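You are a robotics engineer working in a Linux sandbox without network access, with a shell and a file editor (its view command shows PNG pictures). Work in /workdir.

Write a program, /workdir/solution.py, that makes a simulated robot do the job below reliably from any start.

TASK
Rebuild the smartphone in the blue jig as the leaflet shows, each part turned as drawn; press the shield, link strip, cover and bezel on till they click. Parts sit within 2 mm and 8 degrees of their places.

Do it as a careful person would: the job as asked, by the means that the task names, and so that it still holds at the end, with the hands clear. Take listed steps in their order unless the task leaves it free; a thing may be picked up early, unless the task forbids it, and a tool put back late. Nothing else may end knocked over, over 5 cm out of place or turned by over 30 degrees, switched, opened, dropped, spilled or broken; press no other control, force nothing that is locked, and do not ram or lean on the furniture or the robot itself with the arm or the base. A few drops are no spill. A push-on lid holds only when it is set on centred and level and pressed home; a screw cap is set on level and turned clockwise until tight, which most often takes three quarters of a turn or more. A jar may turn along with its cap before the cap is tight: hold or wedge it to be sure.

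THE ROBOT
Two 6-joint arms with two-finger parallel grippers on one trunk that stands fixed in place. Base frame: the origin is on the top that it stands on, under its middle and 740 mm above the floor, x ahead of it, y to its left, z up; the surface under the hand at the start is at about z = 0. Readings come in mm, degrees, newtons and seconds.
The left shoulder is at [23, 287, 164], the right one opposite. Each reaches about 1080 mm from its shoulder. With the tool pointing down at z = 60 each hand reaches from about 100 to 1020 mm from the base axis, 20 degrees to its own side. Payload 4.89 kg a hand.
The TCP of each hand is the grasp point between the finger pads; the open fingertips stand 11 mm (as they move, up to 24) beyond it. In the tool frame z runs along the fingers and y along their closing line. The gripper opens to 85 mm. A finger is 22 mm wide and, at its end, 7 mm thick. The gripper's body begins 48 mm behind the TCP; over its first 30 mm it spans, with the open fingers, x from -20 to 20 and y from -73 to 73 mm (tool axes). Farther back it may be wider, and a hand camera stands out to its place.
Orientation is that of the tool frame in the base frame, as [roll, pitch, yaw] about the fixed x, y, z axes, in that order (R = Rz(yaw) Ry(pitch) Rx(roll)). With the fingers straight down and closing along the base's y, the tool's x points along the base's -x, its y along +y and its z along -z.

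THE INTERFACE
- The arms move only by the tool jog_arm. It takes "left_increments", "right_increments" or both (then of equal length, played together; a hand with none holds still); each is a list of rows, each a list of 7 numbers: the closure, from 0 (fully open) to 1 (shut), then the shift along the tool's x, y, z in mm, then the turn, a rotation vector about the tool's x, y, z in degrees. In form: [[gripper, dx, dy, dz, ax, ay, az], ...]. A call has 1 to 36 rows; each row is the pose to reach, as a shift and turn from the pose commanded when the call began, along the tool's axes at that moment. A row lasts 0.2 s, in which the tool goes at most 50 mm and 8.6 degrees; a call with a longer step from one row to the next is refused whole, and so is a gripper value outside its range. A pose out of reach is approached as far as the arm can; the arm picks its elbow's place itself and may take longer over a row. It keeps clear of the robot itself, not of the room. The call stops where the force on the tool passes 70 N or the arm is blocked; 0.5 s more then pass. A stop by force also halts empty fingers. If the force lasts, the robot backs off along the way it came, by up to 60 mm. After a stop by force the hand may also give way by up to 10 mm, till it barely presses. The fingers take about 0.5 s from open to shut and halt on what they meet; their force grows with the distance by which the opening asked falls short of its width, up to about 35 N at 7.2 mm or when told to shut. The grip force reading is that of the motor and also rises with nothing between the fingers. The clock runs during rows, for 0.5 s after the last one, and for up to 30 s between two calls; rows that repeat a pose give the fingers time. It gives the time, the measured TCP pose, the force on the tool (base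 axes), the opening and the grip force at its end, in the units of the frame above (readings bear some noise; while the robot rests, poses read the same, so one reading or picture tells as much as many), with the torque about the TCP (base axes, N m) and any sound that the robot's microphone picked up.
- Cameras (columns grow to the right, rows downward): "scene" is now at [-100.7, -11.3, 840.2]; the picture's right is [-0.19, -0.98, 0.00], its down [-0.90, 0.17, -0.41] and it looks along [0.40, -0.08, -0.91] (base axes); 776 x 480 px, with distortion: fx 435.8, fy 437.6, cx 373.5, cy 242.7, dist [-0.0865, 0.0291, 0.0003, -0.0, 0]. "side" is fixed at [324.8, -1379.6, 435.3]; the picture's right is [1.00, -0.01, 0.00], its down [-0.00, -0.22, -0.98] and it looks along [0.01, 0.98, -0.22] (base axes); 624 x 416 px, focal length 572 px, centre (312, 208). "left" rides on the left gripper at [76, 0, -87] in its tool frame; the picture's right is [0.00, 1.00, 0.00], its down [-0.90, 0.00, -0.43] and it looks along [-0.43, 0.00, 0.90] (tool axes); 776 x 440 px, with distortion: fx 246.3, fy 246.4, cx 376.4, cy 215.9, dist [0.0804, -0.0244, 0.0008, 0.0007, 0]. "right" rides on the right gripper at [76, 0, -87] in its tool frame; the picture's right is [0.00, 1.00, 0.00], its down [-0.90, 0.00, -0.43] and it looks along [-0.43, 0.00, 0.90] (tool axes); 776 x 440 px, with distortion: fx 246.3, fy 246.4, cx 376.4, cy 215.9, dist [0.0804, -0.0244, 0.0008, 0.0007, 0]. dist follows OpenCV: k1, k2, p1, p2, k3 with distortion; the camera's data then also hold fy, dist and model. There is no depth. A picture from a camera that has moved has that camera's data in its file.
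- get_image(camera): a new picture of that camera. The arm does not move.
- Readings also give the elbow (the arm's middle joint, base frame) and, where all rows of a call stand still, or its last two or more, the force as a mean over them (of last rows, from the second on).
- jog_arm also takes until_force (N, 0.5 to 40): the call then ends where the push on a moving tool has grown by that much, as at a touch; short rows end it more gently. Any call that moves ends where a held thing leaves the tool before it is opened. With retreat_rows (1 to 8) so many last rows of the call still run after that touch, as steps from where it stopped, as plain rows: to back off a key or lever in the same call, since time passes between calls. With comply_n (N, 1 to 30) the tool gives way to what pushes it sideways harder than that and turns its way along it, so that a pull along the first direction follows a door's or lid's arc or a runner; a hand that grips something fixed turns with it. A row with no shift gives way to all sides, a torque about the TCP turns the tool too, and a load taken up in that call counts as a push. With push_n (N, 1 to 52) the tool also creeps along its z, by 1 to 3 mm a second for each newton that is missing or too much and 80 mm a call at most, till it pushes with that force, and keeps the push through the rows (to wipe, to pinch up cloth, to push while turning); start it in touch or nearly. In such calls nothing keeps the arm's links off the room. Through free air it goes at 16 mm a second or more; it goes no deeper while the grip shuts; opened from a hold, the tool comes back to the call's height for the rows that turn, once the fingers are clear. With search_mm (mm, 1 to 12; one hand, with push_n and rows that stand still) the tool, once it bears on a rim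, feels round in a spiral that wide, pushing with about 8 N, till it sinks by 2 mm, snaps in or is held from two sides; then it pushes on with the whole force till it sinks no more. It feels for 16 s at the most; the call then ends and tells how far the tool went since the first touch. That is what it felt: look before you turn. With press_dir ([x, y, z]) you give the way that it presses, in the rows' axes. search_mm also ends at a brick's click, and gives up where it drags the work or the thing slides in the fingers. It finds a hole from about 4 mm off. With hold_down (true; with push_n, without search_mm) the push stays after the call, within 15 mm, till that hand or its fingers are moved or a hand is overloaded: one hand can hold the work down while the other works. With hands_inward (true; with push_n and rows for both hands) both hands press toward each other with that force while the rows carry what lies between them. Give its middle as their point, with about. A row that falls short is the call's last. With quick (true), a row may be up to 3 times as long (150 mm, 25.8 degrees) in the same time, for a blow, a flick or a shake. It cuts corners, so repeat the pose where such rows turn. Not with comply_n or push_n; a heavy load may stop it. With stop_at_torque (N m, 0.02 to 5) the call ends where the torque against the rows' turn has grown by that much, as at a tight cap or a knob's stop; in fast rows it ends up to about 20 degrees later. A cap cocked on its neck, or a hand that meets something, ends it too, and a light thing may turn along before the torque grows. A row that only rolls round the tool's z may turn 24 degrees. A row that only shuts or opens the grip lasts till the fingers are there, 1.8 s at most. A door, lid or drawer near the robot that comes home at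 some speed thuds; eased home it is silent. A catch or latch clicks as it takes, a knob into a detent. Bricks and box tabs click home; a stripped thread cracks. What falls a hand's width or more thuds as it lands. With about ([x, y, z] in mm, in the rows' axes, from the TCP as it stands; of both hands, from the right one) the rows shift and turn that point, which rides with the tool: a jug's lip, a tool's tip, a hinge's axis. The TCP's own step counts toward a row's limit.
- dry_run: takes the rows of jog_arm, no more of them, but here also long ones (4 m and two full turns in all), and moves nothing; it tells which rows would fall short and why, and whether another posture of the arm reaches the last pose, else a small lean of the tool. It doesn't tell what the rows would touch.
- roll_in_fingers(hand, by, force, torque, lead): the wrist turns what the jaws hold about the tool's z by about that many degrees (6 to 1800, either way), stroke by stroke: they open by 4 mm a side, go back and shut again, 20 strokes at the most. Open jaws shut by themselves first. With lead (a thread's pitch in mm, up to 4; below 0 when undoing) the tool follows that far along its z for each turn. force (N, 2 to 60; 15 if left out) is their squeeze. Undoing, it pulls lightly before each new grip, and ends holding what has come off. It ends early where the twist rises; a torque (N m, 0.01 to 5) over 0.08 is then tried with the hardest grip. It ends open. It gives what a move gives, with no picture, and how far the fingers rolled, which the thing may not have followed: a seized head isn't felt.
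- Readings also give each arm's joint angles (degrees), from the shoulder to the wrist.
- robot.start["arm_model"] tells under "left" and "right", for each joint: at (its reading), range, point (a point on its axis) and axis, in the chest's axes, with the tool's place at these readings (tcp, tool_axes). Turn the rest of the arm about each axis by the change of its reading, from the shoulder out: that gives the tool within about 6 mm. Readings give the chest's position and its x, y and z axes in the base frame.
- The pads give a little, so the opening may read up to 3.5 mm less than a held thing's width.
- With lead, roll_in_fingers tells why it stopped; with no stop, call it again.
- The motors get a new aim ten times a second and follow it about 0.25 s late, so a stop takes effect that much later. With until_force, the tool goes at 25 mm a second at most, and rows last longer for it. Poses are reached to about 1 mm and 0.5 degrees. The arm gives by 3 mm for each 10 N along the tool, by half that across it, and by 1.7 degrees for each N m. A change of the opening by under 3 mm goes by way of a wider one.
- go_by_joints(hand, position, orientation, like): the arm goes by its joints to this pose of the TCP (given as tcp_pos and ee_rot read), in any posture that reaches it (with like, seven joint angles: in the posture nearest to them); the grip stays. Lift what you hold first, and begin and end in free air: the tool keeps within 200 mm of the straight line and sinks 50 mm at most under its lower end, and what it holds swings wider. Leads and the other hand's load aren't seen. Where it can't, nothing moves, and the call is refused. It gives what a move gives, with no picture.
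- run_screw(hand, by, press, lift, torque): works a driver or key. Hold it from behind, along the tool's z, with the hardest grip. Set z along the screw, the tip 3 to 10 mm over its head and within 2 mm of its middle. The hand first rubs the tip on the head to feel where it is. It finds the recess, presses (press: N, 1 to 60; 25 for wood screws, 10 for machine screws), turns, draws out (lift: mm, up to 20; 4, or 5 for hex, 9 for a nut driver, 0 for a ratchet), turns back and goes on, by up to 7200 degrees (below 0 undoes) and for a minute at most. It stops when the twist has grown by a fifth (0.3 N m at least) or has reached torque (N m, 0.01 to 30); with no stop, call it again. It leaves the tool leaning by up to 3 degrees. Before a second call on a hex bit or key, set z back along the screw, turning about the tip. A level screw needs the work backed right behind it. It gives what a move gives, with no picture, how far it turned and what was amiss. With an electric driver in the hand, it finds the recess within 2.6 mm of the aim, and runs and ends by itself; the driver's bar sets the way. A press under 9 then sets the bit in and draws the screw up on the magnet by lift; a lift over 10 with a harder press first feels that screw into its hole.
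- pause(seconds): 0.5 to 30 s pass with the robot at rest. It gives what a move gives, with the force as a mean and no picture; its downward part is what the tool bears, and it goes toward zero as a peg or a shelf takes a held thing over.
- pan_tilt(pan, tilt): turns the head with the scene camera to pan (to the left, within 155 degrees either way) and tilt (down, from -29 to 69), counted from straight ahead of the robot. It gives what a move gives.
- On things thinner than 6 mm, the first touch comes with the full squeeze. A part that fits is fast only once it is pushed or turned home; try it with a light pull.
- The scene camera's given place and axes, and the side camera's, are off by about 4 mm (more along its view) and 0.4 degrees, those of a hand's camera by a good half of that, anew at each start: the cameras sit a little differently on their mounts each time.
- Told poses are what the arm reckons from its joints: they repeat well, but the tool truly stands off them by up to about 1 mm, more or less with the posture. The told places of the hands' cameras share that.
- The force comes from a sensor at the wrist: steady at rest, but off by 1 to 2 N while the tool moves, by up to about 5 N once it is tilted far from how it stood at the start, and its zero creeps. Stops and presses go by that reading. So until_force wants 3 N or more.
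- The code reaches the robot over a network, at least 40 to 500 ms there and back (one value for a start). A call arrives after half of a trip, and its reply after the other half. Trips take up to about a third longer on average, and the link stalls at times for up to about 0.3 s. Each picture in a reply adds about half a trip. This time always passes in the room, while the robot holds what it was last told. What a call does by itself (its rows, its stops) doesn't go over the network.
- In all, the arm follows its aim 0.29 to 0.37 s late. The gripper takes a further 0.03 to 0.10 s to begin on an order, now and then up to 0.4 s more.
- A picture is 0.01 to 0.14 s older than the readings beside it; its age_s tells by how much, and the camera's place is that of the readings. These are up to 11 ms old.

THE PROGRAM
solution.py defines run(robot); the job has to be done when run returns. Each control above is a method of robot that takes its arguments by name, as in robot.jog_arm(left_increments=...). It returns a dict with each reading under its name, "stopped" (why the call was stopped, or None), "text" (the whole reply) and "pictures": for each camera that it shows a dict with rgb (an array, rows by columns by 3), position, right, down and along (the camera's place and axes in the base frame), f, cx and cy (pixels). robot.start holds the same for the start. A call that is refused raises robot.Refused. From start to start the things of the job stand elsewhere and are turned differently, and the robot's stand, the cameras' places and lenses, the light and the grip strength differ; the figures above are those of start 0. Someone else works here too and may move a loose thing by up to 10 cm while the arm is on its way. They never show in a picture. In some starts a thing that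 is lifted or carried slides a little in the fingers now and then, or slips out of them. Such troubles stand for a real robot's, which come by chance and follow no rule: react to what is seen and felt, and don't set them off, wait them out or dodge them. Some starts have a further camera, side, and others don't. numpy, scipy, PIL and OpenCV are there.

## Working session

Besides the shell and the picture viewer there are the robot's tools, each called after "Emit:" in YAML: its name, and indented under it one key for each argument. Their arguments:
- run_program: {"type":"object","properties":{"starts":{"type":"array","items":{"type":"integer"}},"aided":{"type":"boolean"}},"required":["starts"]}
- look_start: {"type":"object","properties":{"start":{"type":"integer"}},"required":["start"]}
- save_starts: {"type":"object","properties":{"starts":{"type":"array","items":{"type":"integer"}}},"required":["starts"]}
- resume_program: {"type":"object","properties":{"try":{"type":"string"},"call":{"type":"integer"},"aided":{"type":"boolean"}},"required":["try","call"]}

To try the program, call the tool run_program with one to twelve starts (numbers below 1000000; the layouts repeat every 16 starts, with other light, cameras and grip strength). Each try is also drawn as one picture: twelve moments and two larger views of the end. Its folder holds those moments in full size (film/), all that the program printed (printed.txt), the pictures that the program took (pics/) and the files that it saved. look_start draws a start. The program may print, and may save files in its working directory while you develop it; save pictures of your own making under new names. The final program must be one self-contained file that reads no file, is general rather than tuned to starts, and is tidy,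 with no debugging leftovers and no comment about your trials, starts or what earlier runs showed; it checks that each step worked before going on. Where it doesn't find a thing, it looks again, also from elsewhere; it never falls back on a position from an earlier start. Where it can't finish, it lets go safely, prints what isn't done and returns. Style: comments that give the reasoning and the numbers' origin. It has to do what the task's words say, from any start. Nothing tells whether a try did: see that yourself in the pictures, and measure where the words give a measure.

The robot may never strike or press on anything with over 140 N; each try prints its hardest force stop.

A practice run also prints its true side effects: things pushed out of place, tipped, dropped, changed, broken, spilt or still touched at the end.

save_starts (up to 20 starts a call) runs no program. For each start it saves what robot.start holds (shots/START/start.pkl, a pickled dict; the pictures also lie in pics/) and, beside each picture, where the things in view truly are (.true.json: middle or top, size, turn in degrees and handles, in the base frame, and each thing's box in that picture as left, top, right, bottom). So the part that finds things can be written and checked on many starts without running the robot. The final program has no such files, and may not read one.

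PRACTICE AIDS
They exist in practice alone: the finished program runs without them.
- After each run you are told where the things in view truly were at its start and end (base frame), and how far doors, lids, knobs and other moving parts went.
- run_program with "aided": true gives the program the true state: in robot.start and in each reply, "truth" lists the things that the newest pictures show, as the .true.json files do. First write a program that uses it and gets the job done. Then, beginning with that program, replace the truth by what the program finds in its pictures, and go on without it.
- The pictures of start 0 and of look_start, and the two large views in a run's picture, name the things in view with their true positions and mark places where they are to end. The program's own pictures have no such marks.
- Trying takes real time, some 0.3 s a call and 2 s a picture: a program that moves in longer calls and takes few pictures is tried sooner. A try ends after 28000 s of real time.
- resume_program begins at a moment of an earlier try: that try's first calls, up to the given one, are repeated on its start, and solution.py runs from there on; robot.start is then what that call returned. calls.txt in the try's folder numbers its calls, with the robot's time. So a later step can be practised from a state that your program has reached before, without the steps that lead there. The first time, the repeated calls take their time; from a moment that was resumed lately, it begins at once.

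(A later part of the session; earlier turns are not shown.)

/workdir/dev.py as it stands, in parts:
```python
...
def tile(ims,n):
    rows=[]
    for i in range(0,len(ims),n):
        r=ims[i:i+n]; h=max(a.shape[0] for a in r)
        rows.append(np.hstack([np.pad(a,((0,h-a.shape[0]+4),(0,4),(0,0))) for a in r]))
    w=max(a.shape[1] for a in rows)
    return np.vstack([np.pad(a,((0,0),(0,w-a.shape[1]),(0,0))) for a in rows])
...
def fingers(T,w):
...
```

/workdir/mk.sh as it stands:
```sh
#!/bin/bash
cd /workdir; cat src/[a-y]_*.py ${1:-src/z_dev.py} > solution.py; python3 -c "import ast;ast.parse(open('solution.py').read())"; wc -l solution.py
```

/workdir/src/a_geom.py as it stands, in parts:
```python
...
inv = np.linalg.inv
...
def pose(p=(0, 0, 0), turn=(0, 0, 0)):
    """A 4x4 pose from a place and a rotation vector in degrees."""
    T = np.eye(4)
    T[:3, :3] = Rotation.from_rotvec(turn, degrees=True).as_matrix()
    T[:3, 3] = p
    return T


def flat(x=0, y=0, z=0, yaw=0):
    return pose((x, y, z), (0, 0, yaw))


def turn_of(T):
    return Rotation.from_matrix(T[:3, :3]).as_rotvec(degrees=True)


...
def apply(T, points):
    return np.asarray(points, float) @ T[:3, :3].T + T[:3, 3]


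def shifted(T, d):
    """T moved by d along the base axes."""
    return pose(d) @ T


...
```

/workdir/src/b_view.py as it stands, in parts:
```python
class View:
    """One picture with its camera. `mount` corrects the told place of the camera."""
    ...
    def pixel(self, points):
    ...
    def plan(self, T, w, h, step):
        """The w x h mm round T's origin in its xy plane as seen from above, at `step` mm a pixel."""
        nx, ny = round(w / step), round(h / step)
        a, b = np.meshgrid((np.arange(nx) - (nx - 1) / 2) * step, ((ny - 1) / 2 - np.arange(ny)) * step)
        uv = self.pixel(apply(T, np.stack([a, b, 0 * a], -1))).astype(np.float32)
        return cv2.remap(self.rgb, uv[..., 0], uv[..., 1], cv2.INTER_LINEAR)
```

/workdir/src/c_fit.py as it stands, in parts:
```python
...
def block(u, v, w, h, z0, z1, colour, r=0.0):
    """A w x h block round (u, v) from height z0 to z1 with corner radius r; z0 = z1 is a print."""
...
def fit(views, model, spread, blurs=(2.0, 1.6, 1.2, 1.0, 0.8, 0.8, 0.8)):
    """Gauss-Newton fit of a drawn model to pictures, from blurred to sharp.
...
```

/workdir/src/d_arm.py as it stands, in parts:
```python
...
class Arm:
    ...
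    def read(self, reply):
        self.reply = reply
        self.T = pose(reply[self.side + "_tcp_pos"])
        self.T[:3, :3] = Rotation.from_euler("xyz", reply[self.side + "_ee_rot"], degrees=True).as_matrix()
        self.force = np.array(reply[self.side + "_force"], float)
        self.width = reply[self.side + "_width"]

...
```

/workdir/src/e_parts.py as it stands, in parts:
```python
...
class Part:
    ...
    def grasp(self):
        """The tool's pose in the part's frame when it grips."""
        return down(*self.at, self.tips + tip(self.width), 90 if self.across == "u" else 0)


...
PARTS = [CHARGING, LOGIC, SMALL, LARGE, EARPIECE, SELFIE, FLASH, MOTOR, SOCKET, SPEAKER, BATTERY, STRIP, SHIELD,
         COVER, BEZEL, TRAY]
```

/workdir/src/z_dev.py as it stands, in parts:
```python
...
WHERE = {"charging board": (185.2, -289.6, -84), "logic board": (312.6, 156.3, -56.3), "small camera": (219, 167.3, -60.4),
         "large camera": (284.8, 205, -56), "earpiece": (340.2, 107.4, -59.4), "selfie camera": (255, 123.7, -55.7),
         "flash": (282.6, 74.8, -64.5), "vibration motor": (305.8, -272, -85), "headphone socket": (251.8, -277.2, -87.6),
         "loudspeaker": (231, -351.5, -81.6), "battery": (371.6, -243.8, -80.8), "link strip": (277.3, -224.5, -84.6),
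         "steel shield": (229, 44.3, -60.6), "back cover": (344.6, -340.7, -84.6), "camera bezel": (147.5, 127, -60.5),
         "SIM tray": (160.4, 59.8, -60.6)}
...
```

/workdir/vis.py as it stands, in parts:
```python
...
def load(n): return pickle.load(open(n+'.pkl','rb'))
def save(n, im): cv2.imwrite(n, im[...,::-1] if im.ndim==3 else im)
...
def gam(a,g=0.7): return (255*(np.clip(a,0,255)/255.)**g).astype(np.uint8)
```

Emit:
run_program:
  starts: [0]

```text
start 0: the program ran to its end; ended at 452 s after 307 calls; force stops 0; side effects: none; picture: runs/012_start0/film.png
truly, at the start (base frame, mm): large camera middle [285.0, 204.0, 16.0], turned -56.0 degrees; small camera middle [219.0, 167.0, 16.0], turned -60.0 degrees; selfie camera middle [255.0, 123.0, 15.0], turned -56.0 degrees; flash module middle [283.0, 74.0, 15.0], turned -65.0 degrees; earpiece middle [340.0, 107.0, 15.0], turned -59.0 degrees; loudspeaker middle [231.0, -352.0, 15.0], turned -82.0 degrees; headphone socket middle [252.0, -278.0, 15.0], turned -88.0 degrees; flat battery middle [372.0, -245.0, 15.0], turned -81.0 degrees; charging board middle [185.0, -291.0, 15.0], turned -84.0 degrees; logic board middle [313.0, 155.0, 15.0], turned -56.0 degrees; sim tray middle [161.0, 58.0, 14.0], turned -60.0 degrees; steel shield middle [229.0, 43.0, 14.0], turned -60.0 degrees; link strip middle [278.0, -226.0, 14.0], turned -85.0 degrees; back cover middle [345.0, -342.0, 15.0], turned -85.0 degrees; camera bezel middle [148.0, 126.0, 15.0], turned -60.0 degrees; smartphone leaflet middle [589.0, -69.0, 133.0], turned -100.0 degrees
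truly, at the end (base frame, mm): large camera middle [382.0, -60.0, 26.0], turned -90.0 degrees; small camera middle [364.0, -62.0, 28.0], turned -93.0 degrees; selfie camera middle [385.0, -76.0, 25.0], turned -90.0 degrees; flash module middle [283.0, 74.0, 15.0], turned -65.0 degrees; earpiece middle [385.0, -95.0, 25.0], turned -90.0 degrees; vibration motor middle [284.0, -59.0, 25.0], turned -87.0 degrees; loudspeaker middle [232.0, -353.0, 15.0], turned -82.0 degrees; headphone socket middle [252.0, -277.0, 15.0], turned -89.0 degrees; flat battery middle [315.0, -74.0, 27.0], turned -89.0 degrees; charging board middle [270.0, -87.0, 25.0], turned -89.0 degrees; logic board middle [358.0, -90.0, 25.0], turned -90.0 degrees; sim tray middle [161.0, 58.0, 14.0], turned -60.0 degrees; steel shield middle [229.0, 43.0, 14.0], turned -60.0 degrees; link strip middle [278.0, -226.0, 14.0], turned -85.0 degrees; back cover middle [345.0, -342.0, 15.0], turned -85.0 degrees; camera bezel middle [148.0, 126.0, 15.0], turned -60.0 degrees
[-0.3  0.1  0.5] at [ 0.14  0.07  1.43 -0.2  -0.    0.05]
 sound None
 seated [-0.41 -0.37 -2.66 -2.9   4.52 -0.23]
vibration motor at [ 305.88 -272.18   13.1     0.     -0.    -87.47]
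 trim [ 0.08 -0.08 -0.03]
 grip 11.2 7.5 [-0.4 -0.2  0. ]
 shift in hand [-1.07  1.29  0.    0.    0.   -0.67] 11.2
 shift in hand [-0.22 -0.44  0.    0.    0.    1.46] 11.2
 trim [ 0.04 -0.01 -0.38] force [-0.2 -0.3  0.3] at [-0.01 -0.04  2.45 -0.1   0.2   0.04]
 sound None
 seated [ 0.64 -0.41  0.33  3.35 -5.85 -2.25]
headphone socket at [ 251.97 -277.28   13.26    0.     -0.    -88.12]
 trim [ 0.1   0.09 -0.37]
 grip 7.6 1.0 [-0.9  0.8  3. ]
 shift in hand [ 0.1   0.28 -0.   -0.   -0.    0.83] 7.6
 shift in hand [-0.01 -0.92 -0.   -0.   -0.    0.36] 7.6
 trim [-0.01 -0.   -0.37] force [-0.7  0.   1. ] at [-0.    0.01  0.81  0.    0.1  -0.12]
 sound None
 seated [ 0.28  1.29  2.7  22.04  0.47  1.3 ]
loudspeaker at [ 231.16 -351.63   13.19   -0.     -0.    -81.41]
 trim [-0.01 -0.17 -0.44]
 grip 7.9 0.1 [-0.7 -0.2  3. ]
 shift in hand [ 1.63 -0.08 -0.    0.    0.   -1.57] 7.9
 shift in hand [ 0.69 -0.1  -0.   -0.    0.    1.24] 7.9
 trim [-0.02 -0.02 -0.38] force [-0.5 -0.7  0.5] at [-0.02  0.02  0.54  0.2   0.1   0.07]
 sound None
 seated [-0.18 -0.87  1.54 -3.81  3.23  0.23]
battery at [ 371.59 -243.73   12.78    0.01   -0.01  -80.8 ]
 trim [ 0.03  0.01 -0.24]
 grip 42.9 10.2 [-0.6 -0.2  0.4]
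 shift in hand [-0.87  1.2   0.01  0.    0.   -1.02] 42.9
 shift in hand [ 0.24 -0.38  0.01  0.01  0.01  0.37] 42.9
 trim [-0.06 -0.06 -0.06] force [-0.2 -0.4 -0.1] at [-0.06  0.06  1.45 -0.87  0.   -0.23]
 sound None
 seated [ 0.47 -0.74  2.29  0.64  1.23  0.3 ]
t: 451.3
left_tcp_pos: [385.7, -73.2, 60.5]
left_ee_rot: [179.8, -0.1, -179.8]
left_force: [-0.7, -0.4, 0.1]
left_mean force: [-0.39, -0.39, 0.17]
left_torque: [0.04, -0.09, 0.03]
left_width: 85.1
left_gripper_force: 0.0
left_joint angles: [43.5, 24.1, 0.0, 105.3, 129.1, 90.0, 43.6]
left_elbow: [180.9, 295.0, 552.1]
right_tcp_pos: [-304.4, -629.5, 429.7]
right_ee_rot: [179.9, -0.2, 30.0]
right_force: [-0.3, -0.8, -0.7]
right_mean force: [-0.21, -0.63, -0.46]
right_torque: [0.12, -0.03, -0.01]
right_width: 85.1
right_gripper_force: 0.0
right_joint angles: [-168.7, -11.1, 0.0, 87.6, 76.3, 89.9, -18.7]
right_elbow: [142.0, -411.0, 580.9]
left joints allow a turn about the tool's z of: [210.0, -130.0]
chest position: [0.1, -0.1, 164.0]
chest axes: [[1.0, 0.0, 0.0], [0.0, 1.0, 0.0], [0.0, 0.0, 1.0]]
head pan, tilt: [-10.8, 65.7]
```

```bash
cd /workdir; cat runs/012_start0/printed.txt | cut -c1-300
```

```text
charging board at [ 185.08 -289.57   13.1    -0.     -0.01  -84.03]
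 trim [-0.08 -0.01 -0.24]
 grip 12.5 10.7 [0.2 0.  0.4]
 shift in hand [ 1.08  0.02  0.    0.   -0.    0.91] 12.5
 shift in hand [ 0.03 -0.58  0.    0.   -0.    1.32] 12.5
 trim [ 0.08  0.09 -0.28] force [0.1 0.1 0.2] at [ 0.09 -0.08  3.94  1.1  -0.05 -0.09]
 sound None
 seated [-0.96  0.64  2.16  7.94 -0.42 -1.49]
logic board at [312.68 156.31  13.25  -0.01  -0.   -56.44]
 trim [-0.09  0.19 -0.14]
 grip 36.0 9.3 [-0.2  0.2  0.1]
 shift in hand [-0.02  0.54  0.    0.   -0.01 -0.48] 36.0
 shift in hand [ 0.35 -0.32  0.    0.   -0.01  0.3 ] 36.0
 trim [-0.33  0.13 -2.07] force [1.  0.6 0.2] at [ 0.13  0.33  3.67 -1.6   2.58  0.13]
 sound None
 seated [-0.03 -0.3   0.91  0.27 -2.14 -0.03]
small camera at [219.05 167.5   12.7    0.    -0.   -60.36]
 trim [-0.16 -0.18  0.45]
 grip 12.9 8.0 [-0.1 -0.5  0.1]
 shift in hand [-0.7   1.23  0.    0.   -0.    1.63] 12.9
 shift in hand [ 0.1   0.21  0.    0.   -0.    0.72] 12.9
 trim [0.01 0.21 0.29] force [0.1 0.  0.1] at [ 0.21 -0.01  2.97 -0.36  0.91 -0.02]
 sound None
 seated [ 0.19  1.39 -2.11 11.82  1.81 -0.48]
large camera at [285.04 205.03  13.19  -0.     0.   -56.09]
 trim [-0.16  0.01  0.59]
 grip 14.9 10.5 [0.1 0.1 0. ]
 shift in hand [-0.63  0.58 -0.   -0.    0.   -1.34] 14.9
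 shift in hand [-0.15 -0.92  0.    0.   -0.    4.42] 14.9
 trim [-0.09 -0.   -0.4 ] force [-0.2 -0.3  0.2] at [-0.    0.09  3.12  0.17 -0.51 -0.19]
 sound None
 seated [-0.61 -0.34  1.23 -0.27 -0.64 -0.93]
earpiece at [340.22 107.45  13.03   0.    -0.   -59.23]
 trim [ 0.05  0.14 -0.09]
 grip 9.9 22.4 [-0.1 -0.1  0. ]
 shift in hand [ 0.57  0.39  0.    0.   -0.    0.  ] 9.9
 shift in hand [-0.14 -0.45  0.    0.   -0.    0.11] 9.9
 trim [-0.02  0.06  0.04] force [-0.1  0.   0.2] at [0.06 0.02 2.48 0.1  0.4  0.09]
 sound None
 seated [-0.29  0.03  0.33  0.35 -1.1  -0.26]
selfie camera at [255.03 123.61  13.25  -0.    -0.   -55.45]
 trim [-0.13  0.18  0.21]
 grip 11.2 7.5 [-0.4  0.   0.1]
 shift in hand [ 0.59  0.63  0.   -0.    0.    0.98] 11.2
 shift in hand [ 0.2  -0.22  0.   -0.   -0.   -0.5 ] 10.9
 trim [-0.05  0.19 -0.35] force [-0.1  0.2  0.2] at [ 0.19  0.05  3.48 -0.19  1.2  -0.15]
 sound None
 seated [ 0.19  0.21  0.06 -1.26 -0.2  -0.67]
flash at [282.59  74.95  13.48  -0.     0.   -65.05]
 trim [-0.02 -0.02 -0.25]
 grip 9.2 0.1 [-0.6  0.2  4.2]
 shift in hand [-3.69 -0.16 -0.   -0.    0.    0.31] 9.2
 shift in hand [ 0.4   0.37 -0.    0.    0.   -1.72] 9.2
 trim [-0.07  0.14 -0.07] force [-0.3  0.1  0.5] at [ 0.14  0.07  1.43 -0.2  -0.    0.05]
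 sound None
 seated [-0.41 -0.37 -2.66 -2.9   4.52 -0.23]
vibration motor at [ 305.88 -272.18   13.1     0.     -0.    -87.47]
 trim [ 0.08 -0.08 -0.03]
 grip 11.2 7.5 [-0.4 -0.2  0. ]
 shift in hand [-1.07  1.29  0.    0.    0.   -0.67] 11.2
 shift in hand [-0.22 -0.44  0.    0.    0.    1.46] 11.2
 trim [ 0.04 -0.01 -0.38] force [-0.2 -0.3  0.3] at [-0.01 -0.04  2.45 -0.1   0.2   0.04]
 sound None
 seated [ 0.64 -0.41  0.33  3.35 -5.85 -2.25]
headphone socket at [ 251.97 -277.28   13.26    0.     -0.    -88.12]
 trim [ 0.1   0.09 -0.37]
 grip 7.6 1.0 [-0.9  0.8  3. ]
 shift in hand [ 0.1   0.28 -0.   -0.   -0.    0.83] 7.6
 shift in hand [-0.01 -0.92 -0.   -0.   -0.    0.36] 7.6
 trim [-0.01 -0.   -0.37] force [-0.7  0.   1. ] at [-0.    0.01  0.81  0.    0.1  -0.12]
 sound None
 seated [ 0.28  1.29  2.7  22.04  0.47  1.3 ]
loudspeaker at [ 231.16 -351.63   13.19   -0.     -0.    -81.41]
 trim [-0.01 -0.17 -0.44]
 grip 7.9 0.1 [-0.7 -0.2  3. ]
 shift in hand [ 1.63 -0.08 -0.    0.    0.   -1.57] 7.9
 shift in hand [ 0.69 -0.1  -0.   -0.    0.    1.24] 7.9
 trim [-0.02 -0.02 -0.38] force [-0.5 -0.7  0.5] at [-0.02  0.02  0.54  0.2   0.1   0.07]
 sound None
 seated [-0.18 -0.87  1.54 -3.81  3.23  0.23]
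battery at [ 371.59 -243.73   12.78    0.01   -0.01  -80.8 ]
 trim [ 0.03  0.01 -0.24]
 grip 42.9 10.2 [-0.6 -0.2  0.4]
 shift in hand [-0.87  1.2   0.01  0.    0.   -1.02] 42.9
 shift in hand [ 0.24 -0.38  0.01  0.01  0.01  0.37] 42.9
 trim [-0.06 -0.06 -0.06] force [-0.2 -0.4 -0.1] at [-0.06  0.06  1.45 -0.87  0.   -0.23]
 sound None
 seated [ 0.47 -0.74  2.29  0.64  1.23  0.3 ]
t: 451.3
left_tcp_pos: [385.7, -73.2, 60.5]
left_ee_rot: [179.8, -0.1, -179.8]
left_force: [-0.7, -0.4, 0.1]
left_mean force: [-0.39, -0.39, 0.17]
left_torque: [0.04, -0.09, 0.03]
left_width: 85.1
left_gripper_force: 0.0
left_joint angles: [43.5, 24.1, 0.0, 105.3, 129.1, 90.0, 43.6]
left_elbow: [180.9, 295.0, 552.1]
right_tcp_pos: [-304.4, -629.5, 429.7]
right_ee_rot: [179.9, -0.2, 30.0]
right_force: [-0.3, -0.8, -0.7]
right_mean force: [-0.21, -0.63, -0.46]
right_torque: [0.12, -0.03, -0.01]
right_width: 85.1
right_gripper_force: 0.0
right_joint angles: [-168.7, -11.1, 0.0, 87.6, 76.3, 89.9, -18.7]
right_elbow: [142.0, -411.0, 580.9]
left joints allow a turn about the tool's z of: [210.0, -130.0]
chest position: [0.1, -0.1, 164.0]
chest axes: [[1.0, 0.0, 0.0], [0.0, 1.0, 0.0], [0.0, 0.0, 1.0]]
head pan, tilt: [-10.8, 65.7]
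```

```bash
cd /workdir; cat >> dev.py <<'E'
def lv(f):
    v=View.__new__(View); v.__dict__=pickle.load(open(f,'rb')); return v
def crop(v,X,w,h,k):
    c=v.pixel(np.array([X],float))[0]
    im=cv2.getRectSubPix(v.rgb,(w,h),tuple(map(float,c)))[::-1,::-1]
    return cv2.resize(im,None,fx=k,fy=k,interpolation=cv2.INTER_CUBIC)
def label(im,t):
    im=np.ascontiguousarray(im); cv2.putText(im,t,(3,14),0,0.5,(255,255,0),1); return im
def six(T): return np.r_[T[:3, 3], turn_of(T)]
E
cat > t13.py <<'E'
from dev import *
ims=[]
for f in sorted(glob.glob('runs/012_start0/*_[cd].pkl')):
    v=lv(f); ims.append(label(gam(crop(v,apply(v.tool,[0,0,22]),104,90,3),0.6),f.split('/')[-1][:-4]))
save('tmp/a.png',tile(ims,6))
FR=flat(326.72, -79.1, 23.05, -90.01)
ims=[]
for f in sorted(glob.glob('runs/012_start0/*_[f].pkl')):
    v=lv(f); c=apply(inv(FR),v.T[:3,3]); ims.append(label(gam(v.plan(FR@flat(np.clip(c[0],-5,5),np.clip(c[1],-42,42),3),64,56,0.135),0.6),f.split('/')[-1][:-4]))
save('tmp/b.png',tile(ims,4))
E
python3 t13.py
```

```text
(no output)
```

View /workdir/tmp/a.png

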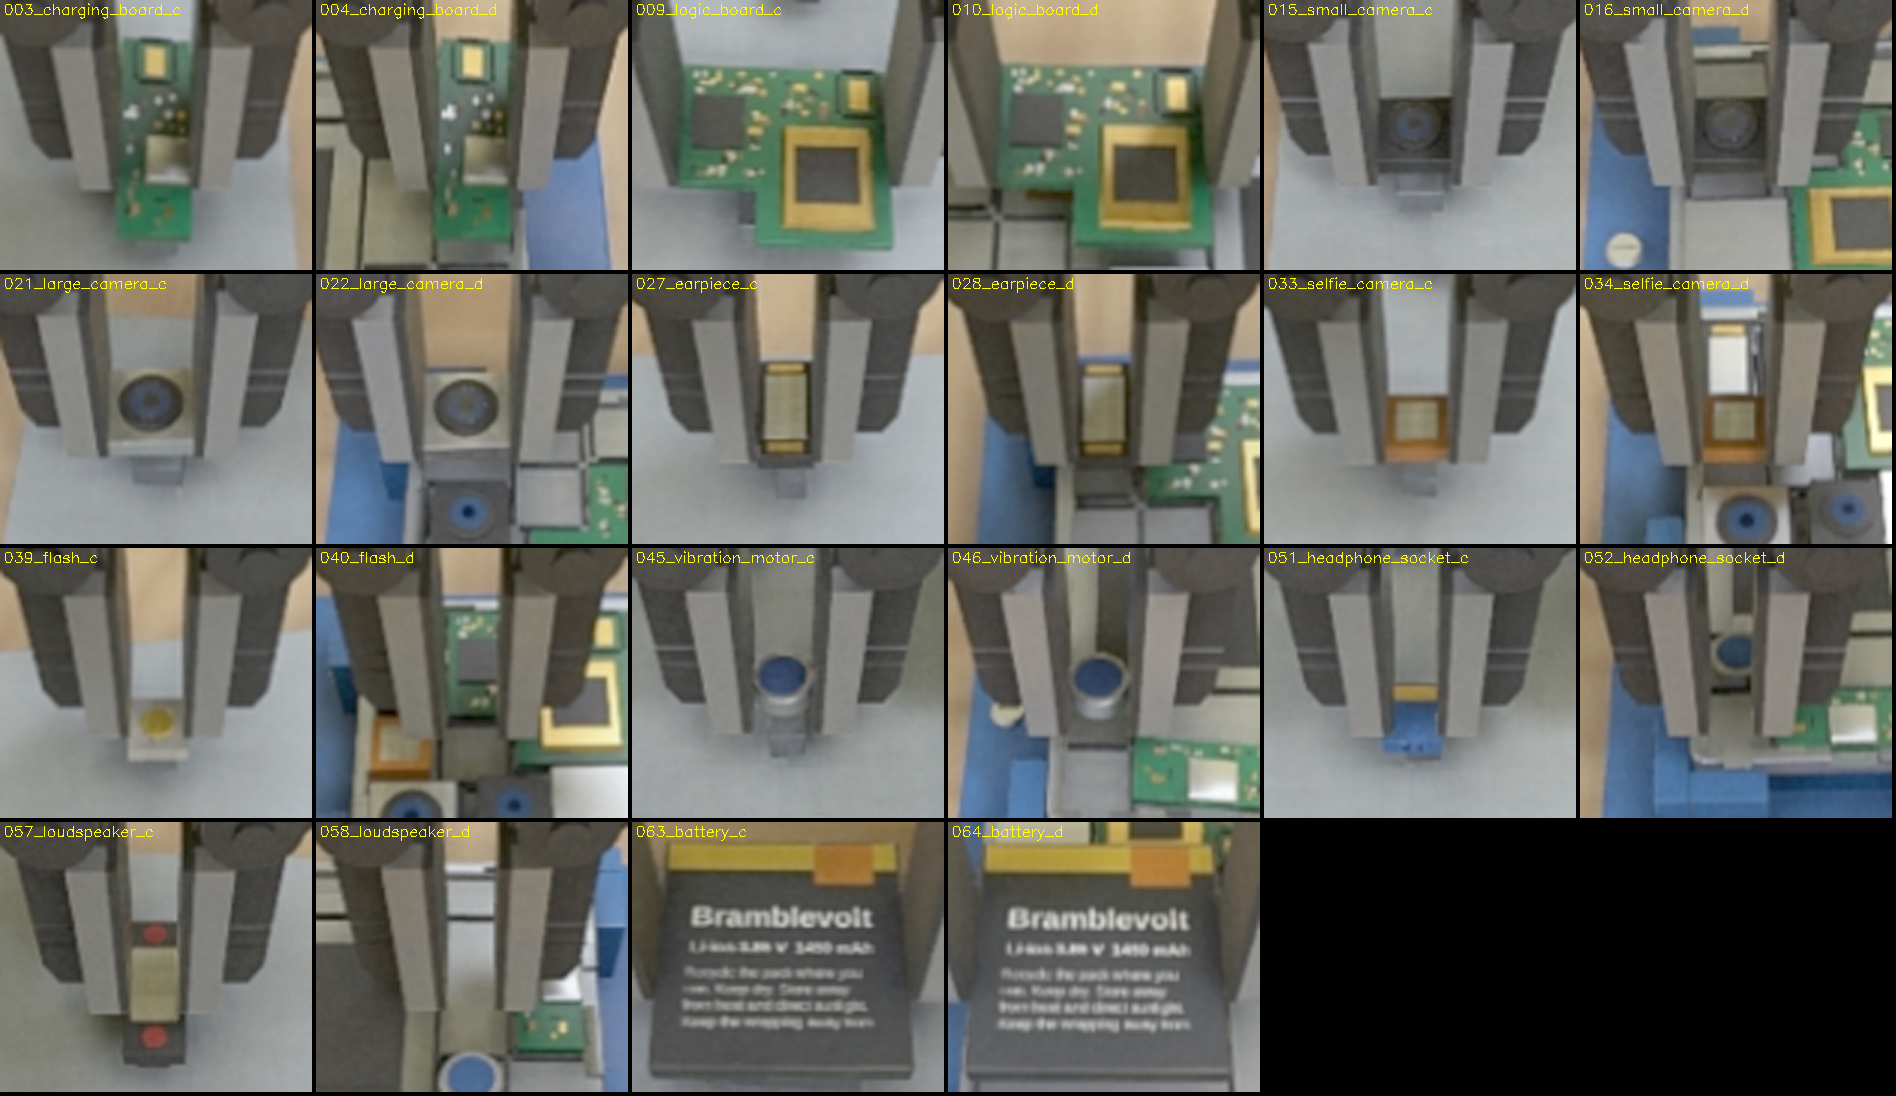

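View /workdir/tmp/b.png

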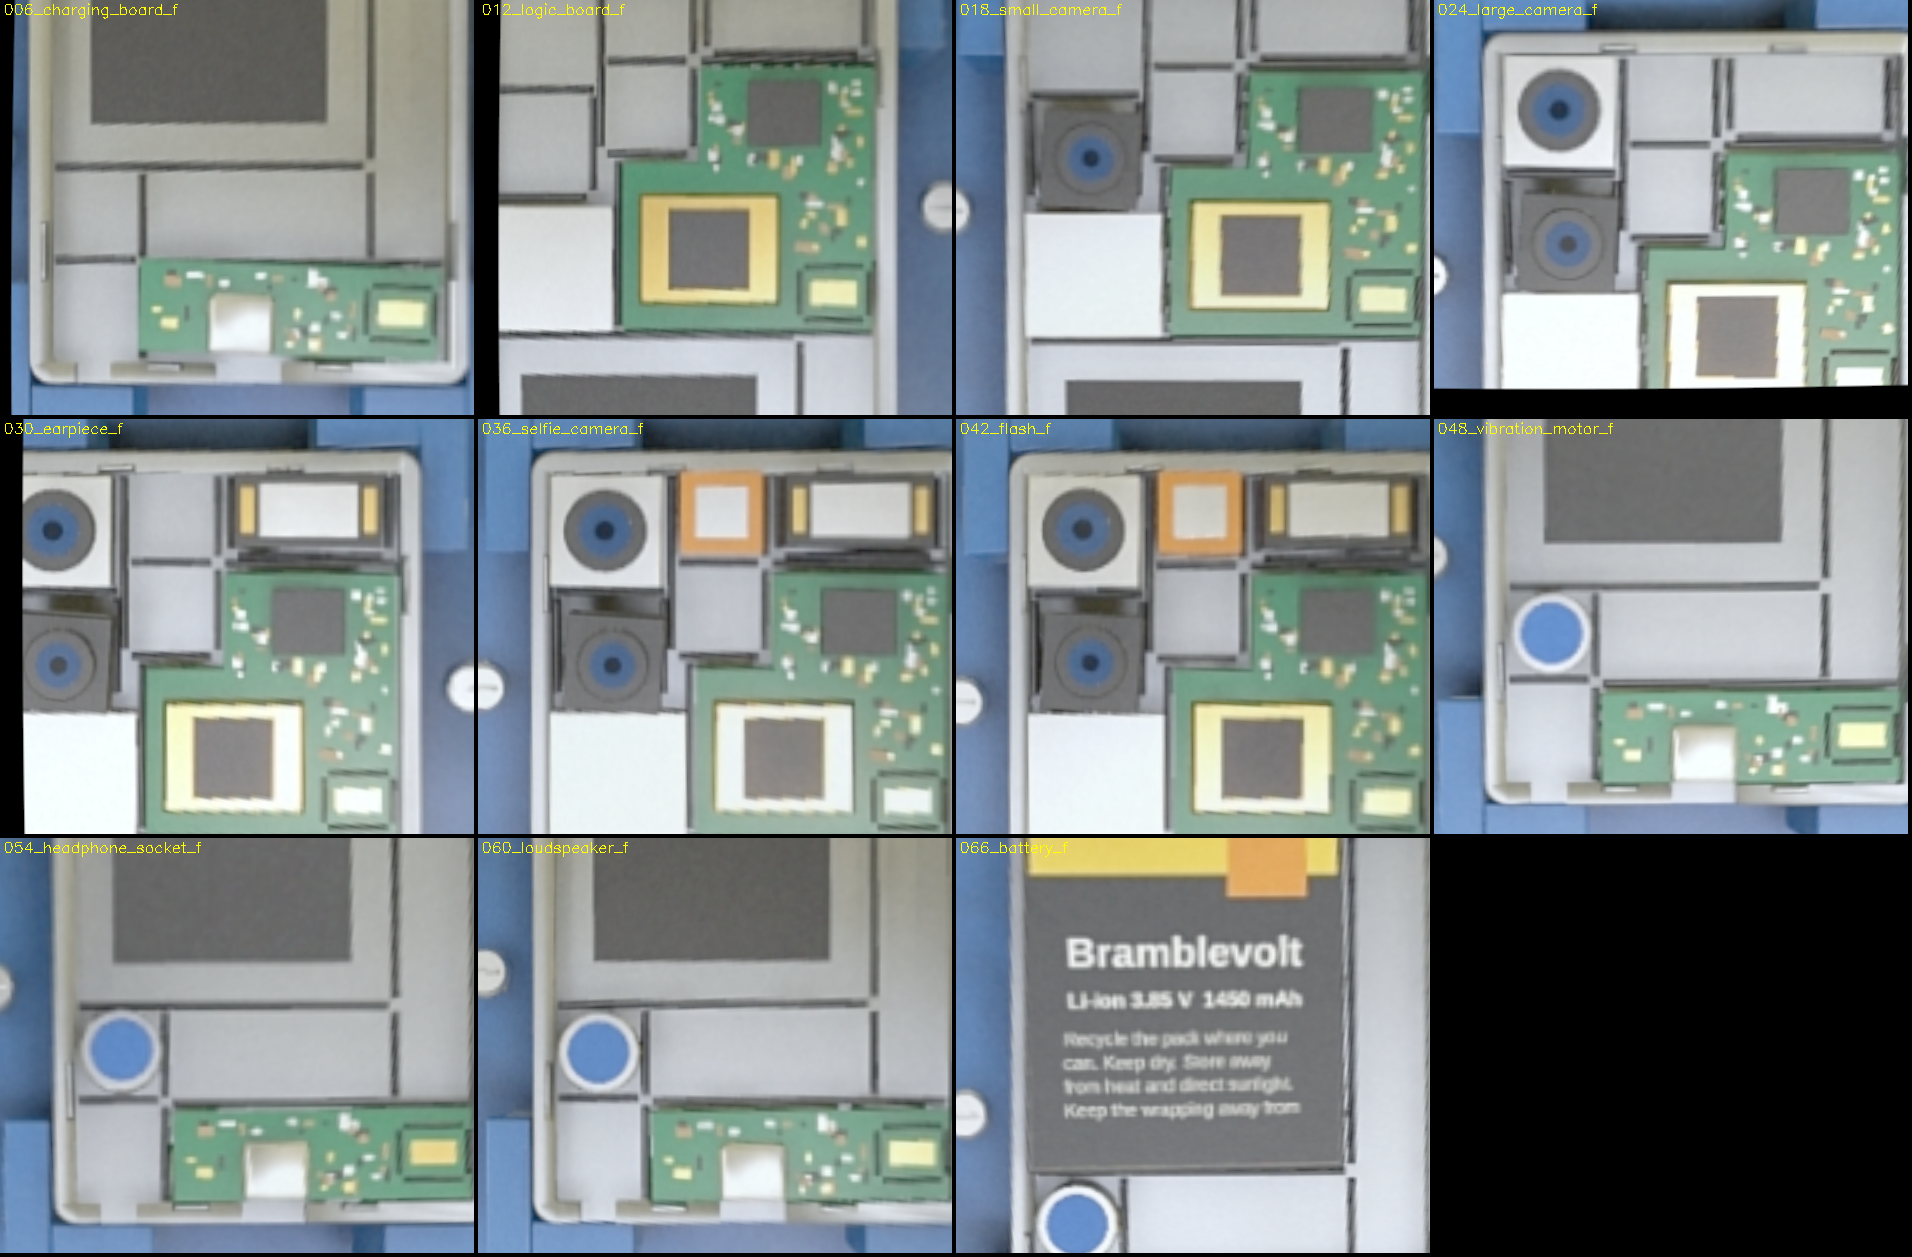

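```bash
cd /workdir; cat > t14.py <<'E'
from dev import *
M=None
for f in sorted(glob.glob('runs/012_start0/0*.pkl')):
    v=lv(f); m=inv(v.tool)@v.told
    if M is None: M=m; print(m)
    print(f.split('/')[-1][:-4].ljust(26), m[:3,3], turn_of(inv(M)@m))
E
python3 t14.py | head -50; cat runs/012_start0/pics/*left.json | head -c 900
```

```text
[[ -0.    -0.9   -0.43  75.78]
 [  1.     0.    -0.     1.24]
 [  0.    -0.43   0.9  -86.67]
 [  0.     0.     0.     1.  ]]
001_charging_board_a       [ 75.78   1.24 -86.67] [-0.  0.  0.]
002_charging_board_b       [ 76.89  -0.33 -86.47] [-0.06  0.14  0.14]
003_charging_board_c       [ 76.87  -0.13 -86.97] [-0.06  0.14  0.13]
004_charging_board_d       [ 76.61  -0.37 -86.83] [0.01 0.11 0.04]
005_charging_board_e       [ 76.95  -0.59 -86.8 ] [-0.07  0.13  0.06]
006_charging_board_f       [ 77.05  -0.18 -86.5 ] [-0.08  0.12  0.06]
007_logic_board_a          [ 76.71   0.33 -86.73] [-0.02  0.09  0.09]
008_logic_board_b          [ 76.71   0.33 -86.73] [-0.02  0.09  0.1 ]
009_logic_board_c          [ 77.06   0.24 -86.43] [-0.11  0.17  0.09]
010_logic_board_d          [ 76.68  -0.2  -86.71] [-0.03  0.18  0.06]
011_logic_board_e          [ 76.45  -0.25 -86.57] [-0.06  0.15  0.12]
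012_logic_board_f          [ 76.95  -0.25 -86.47] [-0.06  0.15  0.09]
013_small_camera_a         [ 75.48   1.34 -87.  ] [ 0.01 -0.07  0.01]
014_small_camera_b         [ 75.58   1.17 -86.9 ] [ 0.02 -0.06  0.02]
015_small_camera_c         [ 75.52   1.09 -86.73] [ 0.04 -0.03  0.04]
016_small_camera_d         [ 75.69   0.89 -86.96] [0.02 0.05 0.06]
017_small_camera_e         [ 75.66   0.85 -86.53] [-0.04 -0.    0.01]
018_small_camera_f         [ 76.06   1.25 -86.74] [-0.04 -0.02  0.05]
019_large_camera_a         [ 75.12   1.01 -86.97] [0.06 0.02 0.03]
020_large_camera_b         [ 75.28   1.12 -86.97] [0.07 0.01 0.06]
021_large_camera_c         [ 75.25   0.89 -86.74] [ 0.01 -0.    0.02]
022_large_camera_d         [ 76.02   1.03 -86.57] [-0.   -0.    0.01]
023_large_camera_e         [ 76.     1.25 -86.9 ] [-0.07 -0.03  0.07]
024_large_camera_f         [ 76.     1.35 -86.5 ] [-0.07 -0.01  0.06]
025_earpiece_a             [ 76.75   0.38 -86.7 ] [-0.02  0.09  0.06]
026_earpiece_b             [ 76.8    0.29 -86.6 ] [-0.01  0.08  0.03]
027_earpiece_c             [ 76.8    0.26 -86.97] [-0.09  0.12  0.05]
028_earpiece_d             [ 76.86  -0.24 -86.9 ] [-0.03  0.17  0.12]
029_earpiece_e             [ 76.55  -0.07 -86.63] [-0.04  0.1   0.15]
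030_earpiece_f             [ 76.55  -0.17 -86.63] [-0.03  0.12  0.14]
031_selfie_camera_a        [ 76.94   0.33 -86.8 ] [-0.08  0.07  0.09]
032_selfie_camera_b        [ 76.8    0.36 -86.6 ] [-0.06  0.07  0.11]
033_selfie_camera_c        [ 76.71   0.27 -86.51] [-0.09  0.16  0.06]
034_selfie_camera_d        [ 76.72   0.02 -86.68] [-0.03  0.15  0.14]
035_selfie_camera_e        [ 77.     0.15 -86.8 ] [-0.02  0.14  0.16]
036_selfie_camera_f        [ 76.8   -0.35 -86.6 ] [-0.01  0.13  0.17]
037_flash_a                [ 76.91   0.08 -86.77] [-0.07  0.1   0.1 ]
038_flash_b                [ 76.69   0.31 -86.57] [-0.07  0.1   0.09]
039_flash_c                [ 76.71  -0.24 -86.68] [-0.05  0.13  0.1 ]
040_flash_d                [ 76.67  -0.19 -86.71] [-0.    0.18  0.08]
041_flash_e                [ 77.   -0.3 -86.7] [-0.07  0.14  0.15]
042_flash_f                [ 76.7  -0.3 -86.7] [-0.07  0.14  0.15]
043_vibration_motor_a      [ 75.82   0.94 -86.63] [-0.04  0.01  0.07]
044_vibration_motor_b      [ 75.89   1.34 -86.93] [-0.04 -0.    0.07]
045_vibration_motor_c      [ 75.75   1.06 -86.7 ] [-0.05 -0.02  0.07]
046_vibration_motor_d      [ 76.12   1.15 -86.84] [ 0.02 -0.07  0.06]
{"position": [464.9, 149.2, 399.7], "right": [-0.0003, 1.0, -0.0016], "down": [0.902, 0.0009, 0.432], "along": [0.432, -0.0014, -0.902], "f": 246.3, "cx": 376.4, "cy": 215.9, "fy": 246.4, "dist": [0.0804, -0.0244, 0.0008, 0.0007, 0], "model": "radial", "age_s": 0.03}{"position": [178.9, -288.5, 140.2], "right": [-0.0973, 0.9953, -0.0033], "down": [0.8987, 0.0893, 0.4294], "along": [0.4277, 0.0388, -0.9031], "f": 246.3, "cx": 376.4, "cy": 215.9, "fy": 246.4, "dist": [0.0804, -0.0244, 0.0008, 0.0007, 0], "model": "radial", "age_s": 0.016}{"position": [177.0, -213.1, 135.9], "right": [0.9947, 0.1031, -0.0001], "down":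 [0.093, -0.8979, 0.4303], "along": [0.0443, -0.428, -0.9027], "f": 246.3, "cx": 376.4, "cy": 215.9, "fy": 246.4, "dist": [0.0804, -0.0244, 0.0008, 0.0007, 0], "model": "radial", "age_s": 0.023}{"position": [177.0, -213.4, 132.4], "right": [0.9947, 0.1032, -0.0002], "down": [0.
```

```bash
cd /workdir; cat > t15.py <<'E'
from dev import *
NOM=pose((76,0,-87)); NOM[:3,:3]=Rotation.from_matrix(np.array([[0,1,0],[-0.902,0,-0.431],[-0.431,0,0.902]]).T).as_matrix()
D=[load(f'runs/007_start0/j{k}') for k in range(15)]
V=[View(d['P'],np.eye(4),d['T']) for d in D]
allv=[View(load(f[:-4])['P'],np.eye(4),load(f[:-4])['T']) for f in sorted(glob.glob('runs/007_start0/*.pkl'))]+[lv(f) for f in sorted(glob.glob('runs/012_start0/0*.pkl'))]
for name,S in (('007',allv[:96]),('012',allv[96:])):
    d=np.array([v.told[:3,3]-(v.tool@NOM)[:3,3] for v in S]); r=np.array([turn_of(v.told@inv(v.tool@NOM)) for v in S])
    print(name,d.mean(0),d.std(0),r.mean(0),r.std(0))
    A=np.vstack([np.hstack([np.eye(3),v.tool[:3,:3]]) for v in S]); x=np.linalg.lstsq(A,d.ravel(),rcond=1e-3)[0]; print('base,tool',x,(d.ravel()-A@x).reshape(-1,3).std(0))
    x=np.linalg.lstsq(A,r.ravel(),rcond=1e-3)[0]; print('rot base,tool',x,(r.ravel()-A@x).reshape(-1,3).std(0))
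for v in V: v.hidden=fingers(v.tool,85)
pads=block(-5.6,-11.5,33,37,0,0,(50,50,50))+block(14.9,31.95,18,28,0,0,(200,100,50))
fix0,F0=pickle.load(open('tmp/cal7b.pkl','rb'))
told=[v.told.copy() for v in V]
for mode in ('cam','tcp','mean'):
    for v,t in zip(V,told):
        b=v.tool@NOM
        v.told={'cam':shifted(t,(-.1,-.9,0)),'tcp':b,'mean':b@pose((inv(b)@shifted(t,(-.1,-.9,0)))[:3,3]/2,turn_of(inv(b)@t)/2)}[mode]; v.T=v.told@fix0
    F=shifted(F0,(-.1,-.9,0))
    x,P=fit(V,lambda x:(pads,[inv(v.told@fix0@pose(x[:3],x[3:6]))@F@flat(x[6],x[7],0,x[8]) for v in V]),[3]*9)
    fix=fix0@pose(x[:3],x[3:6]); F=F@flat(x[6],x[7],0,x[8]); R=[]
    for v in V:
        v.T=v.told@fix
        y,p=fit([v],lambda y:(pads,[inv(v.T)@F@flat(y[0],y[1],0,y[2])]),[2,2,2],(.8,.8,.8)); R.append(y)
    print(mode,six(fix),six(F),np.std(R,0))
E
python3 t15.py; python3 - <<'E'
import pickle
s=pickle.load(open('/workdir/shots/0/start.pkl','rb')); print(s.keys()); print(s['text'])
import numpy as np
for i in range(16):
    s=pickle.load(open(f'/workdir/shots/{i}/start.pkl','rb'))
    print(i,[ (np.array(s['pictures'][a]['position'])-s[a+'_tcp_pos']).round(1).tolist() for a in ('left','right')], s['left_ee_rot'], s['right_ee_rot'], s['pictures']['left']['along'])
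E
```

```text
007 [-0.14  1.04 -0.27] [0.23 0.3  0.14] [-0.07 -0.05 -0.05] [0.05 0.04 0.03]
base,tool [-0.3   1.04 -1.76 -0.33  0.03 -1.49] [0.16 0.18 0.14]
rot base,tool [-0.07 -0.08  0.07 -0.    0.05  0.12] [0.03 0.03 0.03]
012 [-0.09  0.94 -0.26] [0.2  0.23 0.15] [-0.05 -0.05 -0.06] [0.04 0.04 0.03]
base,tool [-0.26  1.07 -0.19 -0.3   0.01  0.07] [0.16 0.15 0.15]
rot base,tool [-0.08 -0.08 -0.62 -0.01  0.06 -0.56] [0.03 0.03 0.03]
cam [-1.42 -2.48  1.09 -0.65  0.03 -0.15] [326.62 -80.    23.02   0.    -0.   -90.01] [0.14 0.13 0.09]
tcp [-1.48 -1.75  1.45 -0.35  0.05 -0.12] [326.81 -79.98  23.02   0.    -0.   -89.97] [0.14 0.13 0.08]
mean [-1.43 -2.09  1.27 -0.49  0.03 -0.13] [326.72 -79.99  23.02   0.    -0.   -89.99] [0.12 0.12 0.08]
dict_keys(['stopped', 'text', 't', 'left_tcp_pos', 'left_ee_rot', 'left_force', 'left_torque', 'left_width', 'left_gripper_force', 'left_joint angles', 'left_elbow', 'right_tcp_pos', 'right_ee_rot', 'right_force', 'right_torque', 'right_width', 'right_gripper_force', 'right_joint angles', 'right_elbow', 'chest position', 'chest axes', 'head pan, tilt', 'pictures', 'arm_model'])
t: 0.0
left_tcp_pos: [541.0, 148.3, 312.8]
left_ee_rot: [-180.0, 0.0, -179.9]
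left_force: [0.0, 0.0, 0.0]
left_torque: [0.0, 0.0, 0.0]
left_width: 85.1
left_gripper_force: 0.0
left_joint angles: [15.4, 6.1, 0.0, 88.5, 94.7, 90.0, 15.5]
left_elbow: [101.9, 401.0, 586.9]
right_tcp_pos: [657.2, -444.3, 276.8]
right_ee_rot: [-180.0, 0.0, -180.0]
right_force: [0.0, 0.0, 0.0]
right_torque: [0.0, 0.0, 0.0]
right_width: 85.1
right_gripper_force: 0.1
right_joint angles: [-15.3, 12.9, 0.0, 85.8, 98.7, 90.0, -15.3]
right_elbow: [153.0, -438.0, 578.0]
chest position: [0.1, -0.1, 164.0]
chest axes: [[1.0, 0.0004, 0.0], [-0.0004, 1.0, 0.0], [0.0, 0.0, 1.0]]
head pan, tilt: [-10.8, 65.7]
0 [[-76.1, 0.9, 86.9], [-74.7, -0.2, 87.3]] [-180.0, 0.0, -179.9] [-180.0, 0.0, -180.0] [ 0.432  -0.0014 -0.902 ]
1 [[-75.1, 0.3, 86.7], [-76.2, -0.9, 87.2]] [-180.0, 0.0, -180.0] [-180.0, 0.0, -180.0] [ 4.314e-01  1.000e-04 -9.021e-01]
2 [[-74.8, 0.7, 86.6], [-75.5, -1.1, 86.9]] [180.0, 0.0, -180.0] [179.9, 0.0, 180.0] [ 0.429  -0.0012 -0.9033]
3 [[-75.4, -0.6, 86.5], [-76.9, -0.3, 87.0]] [-180.0, 0.0, 180.0] [-180.0, 0.0, 180.0] [ 0.431   0.0015 -0.9023]
4 [[-77.0, -0.6, 86.8], [-75.6, 1.1, 87.1]] [-180.0, 0.1, -180.0] [180.0, 0.0, 180.0] [ 0.4331  0.0024 -0.9013]
5 [[-74.7, 0.1, 86.8], [-76.2, -0.5, 87.1]] [180.0, -0.1, 180.0] [180.0, 0.0, -180.0] [ 0.429  -0.001  -0.9033]
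6 [[-76.3, -0.6, 86.9], [-75.8, 1.0, 87.0]] [-180.0, 0.0, -180.0] [-180.0, 0.0, -180.0] [ 4.293e-01 -7.000e-04 -9.032e-01]
7 [[-76.0, -0.5, 86.8], [-76.0, 0.6, 86.9]] [180.0, 0.0, 180.0] [180.0, 0.0, 180.0] [ 0.4305  0.0015 -0.9026]
8 [[-75.6, -0.9, 86.8], [-76.4, 0.2, 86.9]] [-180.0, 0.1, 180.0] [180.0, 0.0, -180.0] [ 0.4314  0.0011 -0.9022]
9 [[-74.5, -0.3, 86.8], [-76.3, -0.7, 87.4]] [-179.9, 0.0, -179.9] [180.0, -0.1, 180.0] [ 4.297e-01 -3.000e-04 -9.030e-01]
10 [[-76.0, -0.3, 85.9], [-76.1, -0.8, 87.2]] [179.9, 0.0, 179.9] [180.0, -0.1, -180.0] [ 0.431   0.002  -0.9024]
11 [[-75.1, 1.0, 87.0], [-75.4, -1.0, 87.2]] [180.0, 0.0, -180.0] [179.9, 0.1, -179.9] [ 4.309e-01  3.000e-04 -9.023e-01]
12 [[-75.0, -0.3, 86.9], [-76.5, -0.7, 87.2]] [-180.0, 0.0, 180.0] [179.9, 0.0, 180.0] [ 0.43    0.0017 -0.9028]
13 [[-76.6, -0.1, 87.0], [-75.7, 0.7, 87.2]] [180.0, 0.0, 180.0] [180.0, 0.0, -180.0] [ 4.310e-01  1.000e-04 -9.024e-01]
14 [[-75.8, 0.2, 86.4], [-76.0, -0.7, 87.4]] [-180.0, 0.0, 180.0] [180.0, 0.0, -180.0] [ 4.316e-01  5.000e-04 -9.020e-01]
15 [[-76.1, -0.8, 86.6], [-76.3, 0.5, 87.0]] [180.0, 0.0, -180.0] [179.9, 0.0, 180.0] [ 0.4306 -0.     -0.9025]
```

```bash
cd /workdir; cat >> dev.py <<'E'
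NOM=pose((76,0,-87)); NOM[:3,:3]=Rotation.from_matrix(np.array([[0,1,0],[-0.902,0,-0.431],[-0.431,0,0.902]]).T).as_matrix()
def refine(views, faces, G, spread, **k):
    x, P = fit(views, lambda x: (faces, [inv(v.T) @ G @ pose(x[:3], x[3:]) for v in views]), spread, **k)
    return G @ pose(x[:3], x[3:]), P
def overlay(v,faces,G,X,w,h,k):
    c=v.pixel(np.array([X],float))[0]
    im=np.ascontiguousarray(gam(cv2.resize(cv2.getRectSubPix(v.rgb,(w,h),tuple(map(float,c))),None,fx=k,fy=k,interpolation=cv2.INTER_CUBIC),0.6))
    for f in faces:
        p=((v.pixel(apply(G,f[0]))-c+[(w-1)/2,(h-1)/2]+0.5)*k-0.5).astype(np.float32)
        cv2.polylines(im,[(cv2.convexHull(p)*16).astype(int)],True,(255,0,0),1,cv2.LINE_AA,4)
    return im[::-1,::-1]
E
cat > t16.py <<'E'
from dev import *
M=NOM@pose((-1.48,-1.75,1.45),(-0.35,0.05,-0.12)); FR=flat(326.81,-79.98,23.05,-89.97)
src=open('src/z_dev.py').read(); exec(src[src.index('WHERE'):src.index('N = [0]')])
ims=[]
for part in PARTS[:11]:
    V={}
    for t in 'abcdef':
        v=lv(glob.glob(f"runs/012_start0/*_{part.name.replace(' ','_')}_{t}.pkl")[0]); v.T=v.tool@M; V[t]=v
    x,y,yaw=WHERE[part.name]
    G,_=refine([V['a'],V['b']],part.faces,flat(x,y-1,13,yaw),[3,3,2,.01,.01,3])
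    H=inv(part.grasp())
    Hs=[inv(V[t].tool)@refine([V[t]],part.faces,V[t].tool@H,[2,2,.01,.01,.01,4])[0] for t in 'cd']
    print(part.name.ljust(17),six(G)[[0,1,2,5]],'c',six(inv(H)@Hs[0])[[0,1,5]],'d',six(inv(H)@Hs[1])[[0,1,5]],'c tool',six(inv(G@part.grasp())@V['c'].tool)[:3])
    ims+= [overlay(V['c'],part.faces,V['c'].tool@Hs[0],apply(V['c'].tool,[0,0,22]),76,76,6)]
save('tmp/a.png',tile(ims,4))
E
python3 t16.py
```

```text
charging board    [ 185.21 -290.59   13.14  -83.99] c [ 1.21 -0.02  0.71] d [ 1.51 -0.32  2.08] c tool [ 0.91 -0.12 -8.19]
logic board       [312.83 155.37  13.2  -56.37] c [ 0.17  0.08 -0.25] d [0.23 0.08 0.22] c tool [-0.7   0.44 -8.55]
small camera      [219.24 166.53  12.69 -60.38] c [-0.63  0.94  4.7 ] d [-0.35  1.02  6.71] c tool [-1.49  1.08 -7.25]
large camera      [285.06 203.98  13.21 -56.11] c [-0.13  0.19 -0.72] d [-0.14  0.16  5.66] c tool [-1.34 -0.04 -7.66]
earpiece          [340.36 106.48  13.13 -59.16] c [0.99 0.16 0.44] d [1.14 0.18 0.45] c tool [ 0.37 -0.19 -8.28]
selfie camera     [255.3  122.61  13.01 -55.4 ] c [1.27 0.15 0.58] d [ 1.51  0.24 -0.27] c tool [-0.54  1.08 -8.31]
flash             [282.86  73.99  13.01 -64.98] c [-4.19 -0.21  0.55] d [ 0.06  0.2  -0.55] c tool [ 0.49  0.2  -9.22]
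vibration motor   [ 305.9  -273.02   12.89  -85.74] c [-0.21  1.17  0.07] d [-0.32  1.16  0.05] c tool [ 0.5   1.36 -8.83]
headphone socket  [ 252.14 -277.99   12.8   -87.96] c [0.02 1.1  0.26] d [-0.02  0.98 -4.19] c tool [ 0.61  0.71 -8.82]
loudspeaker       [ 231.23 -352.43   13.42  -81.4 ] c [ 0.46 -0.34 -1.49] d [ 0.99 -0.19  0.25] c tool [ 1.57 -0.1  -8.41]
battery           [ 371.82 -244.71   12.73  -80.81] c [-0.01  0.68 -0.3 ] d [0.12 0.6  0.03] c tool [-0.31  0.77 -8.48]
```

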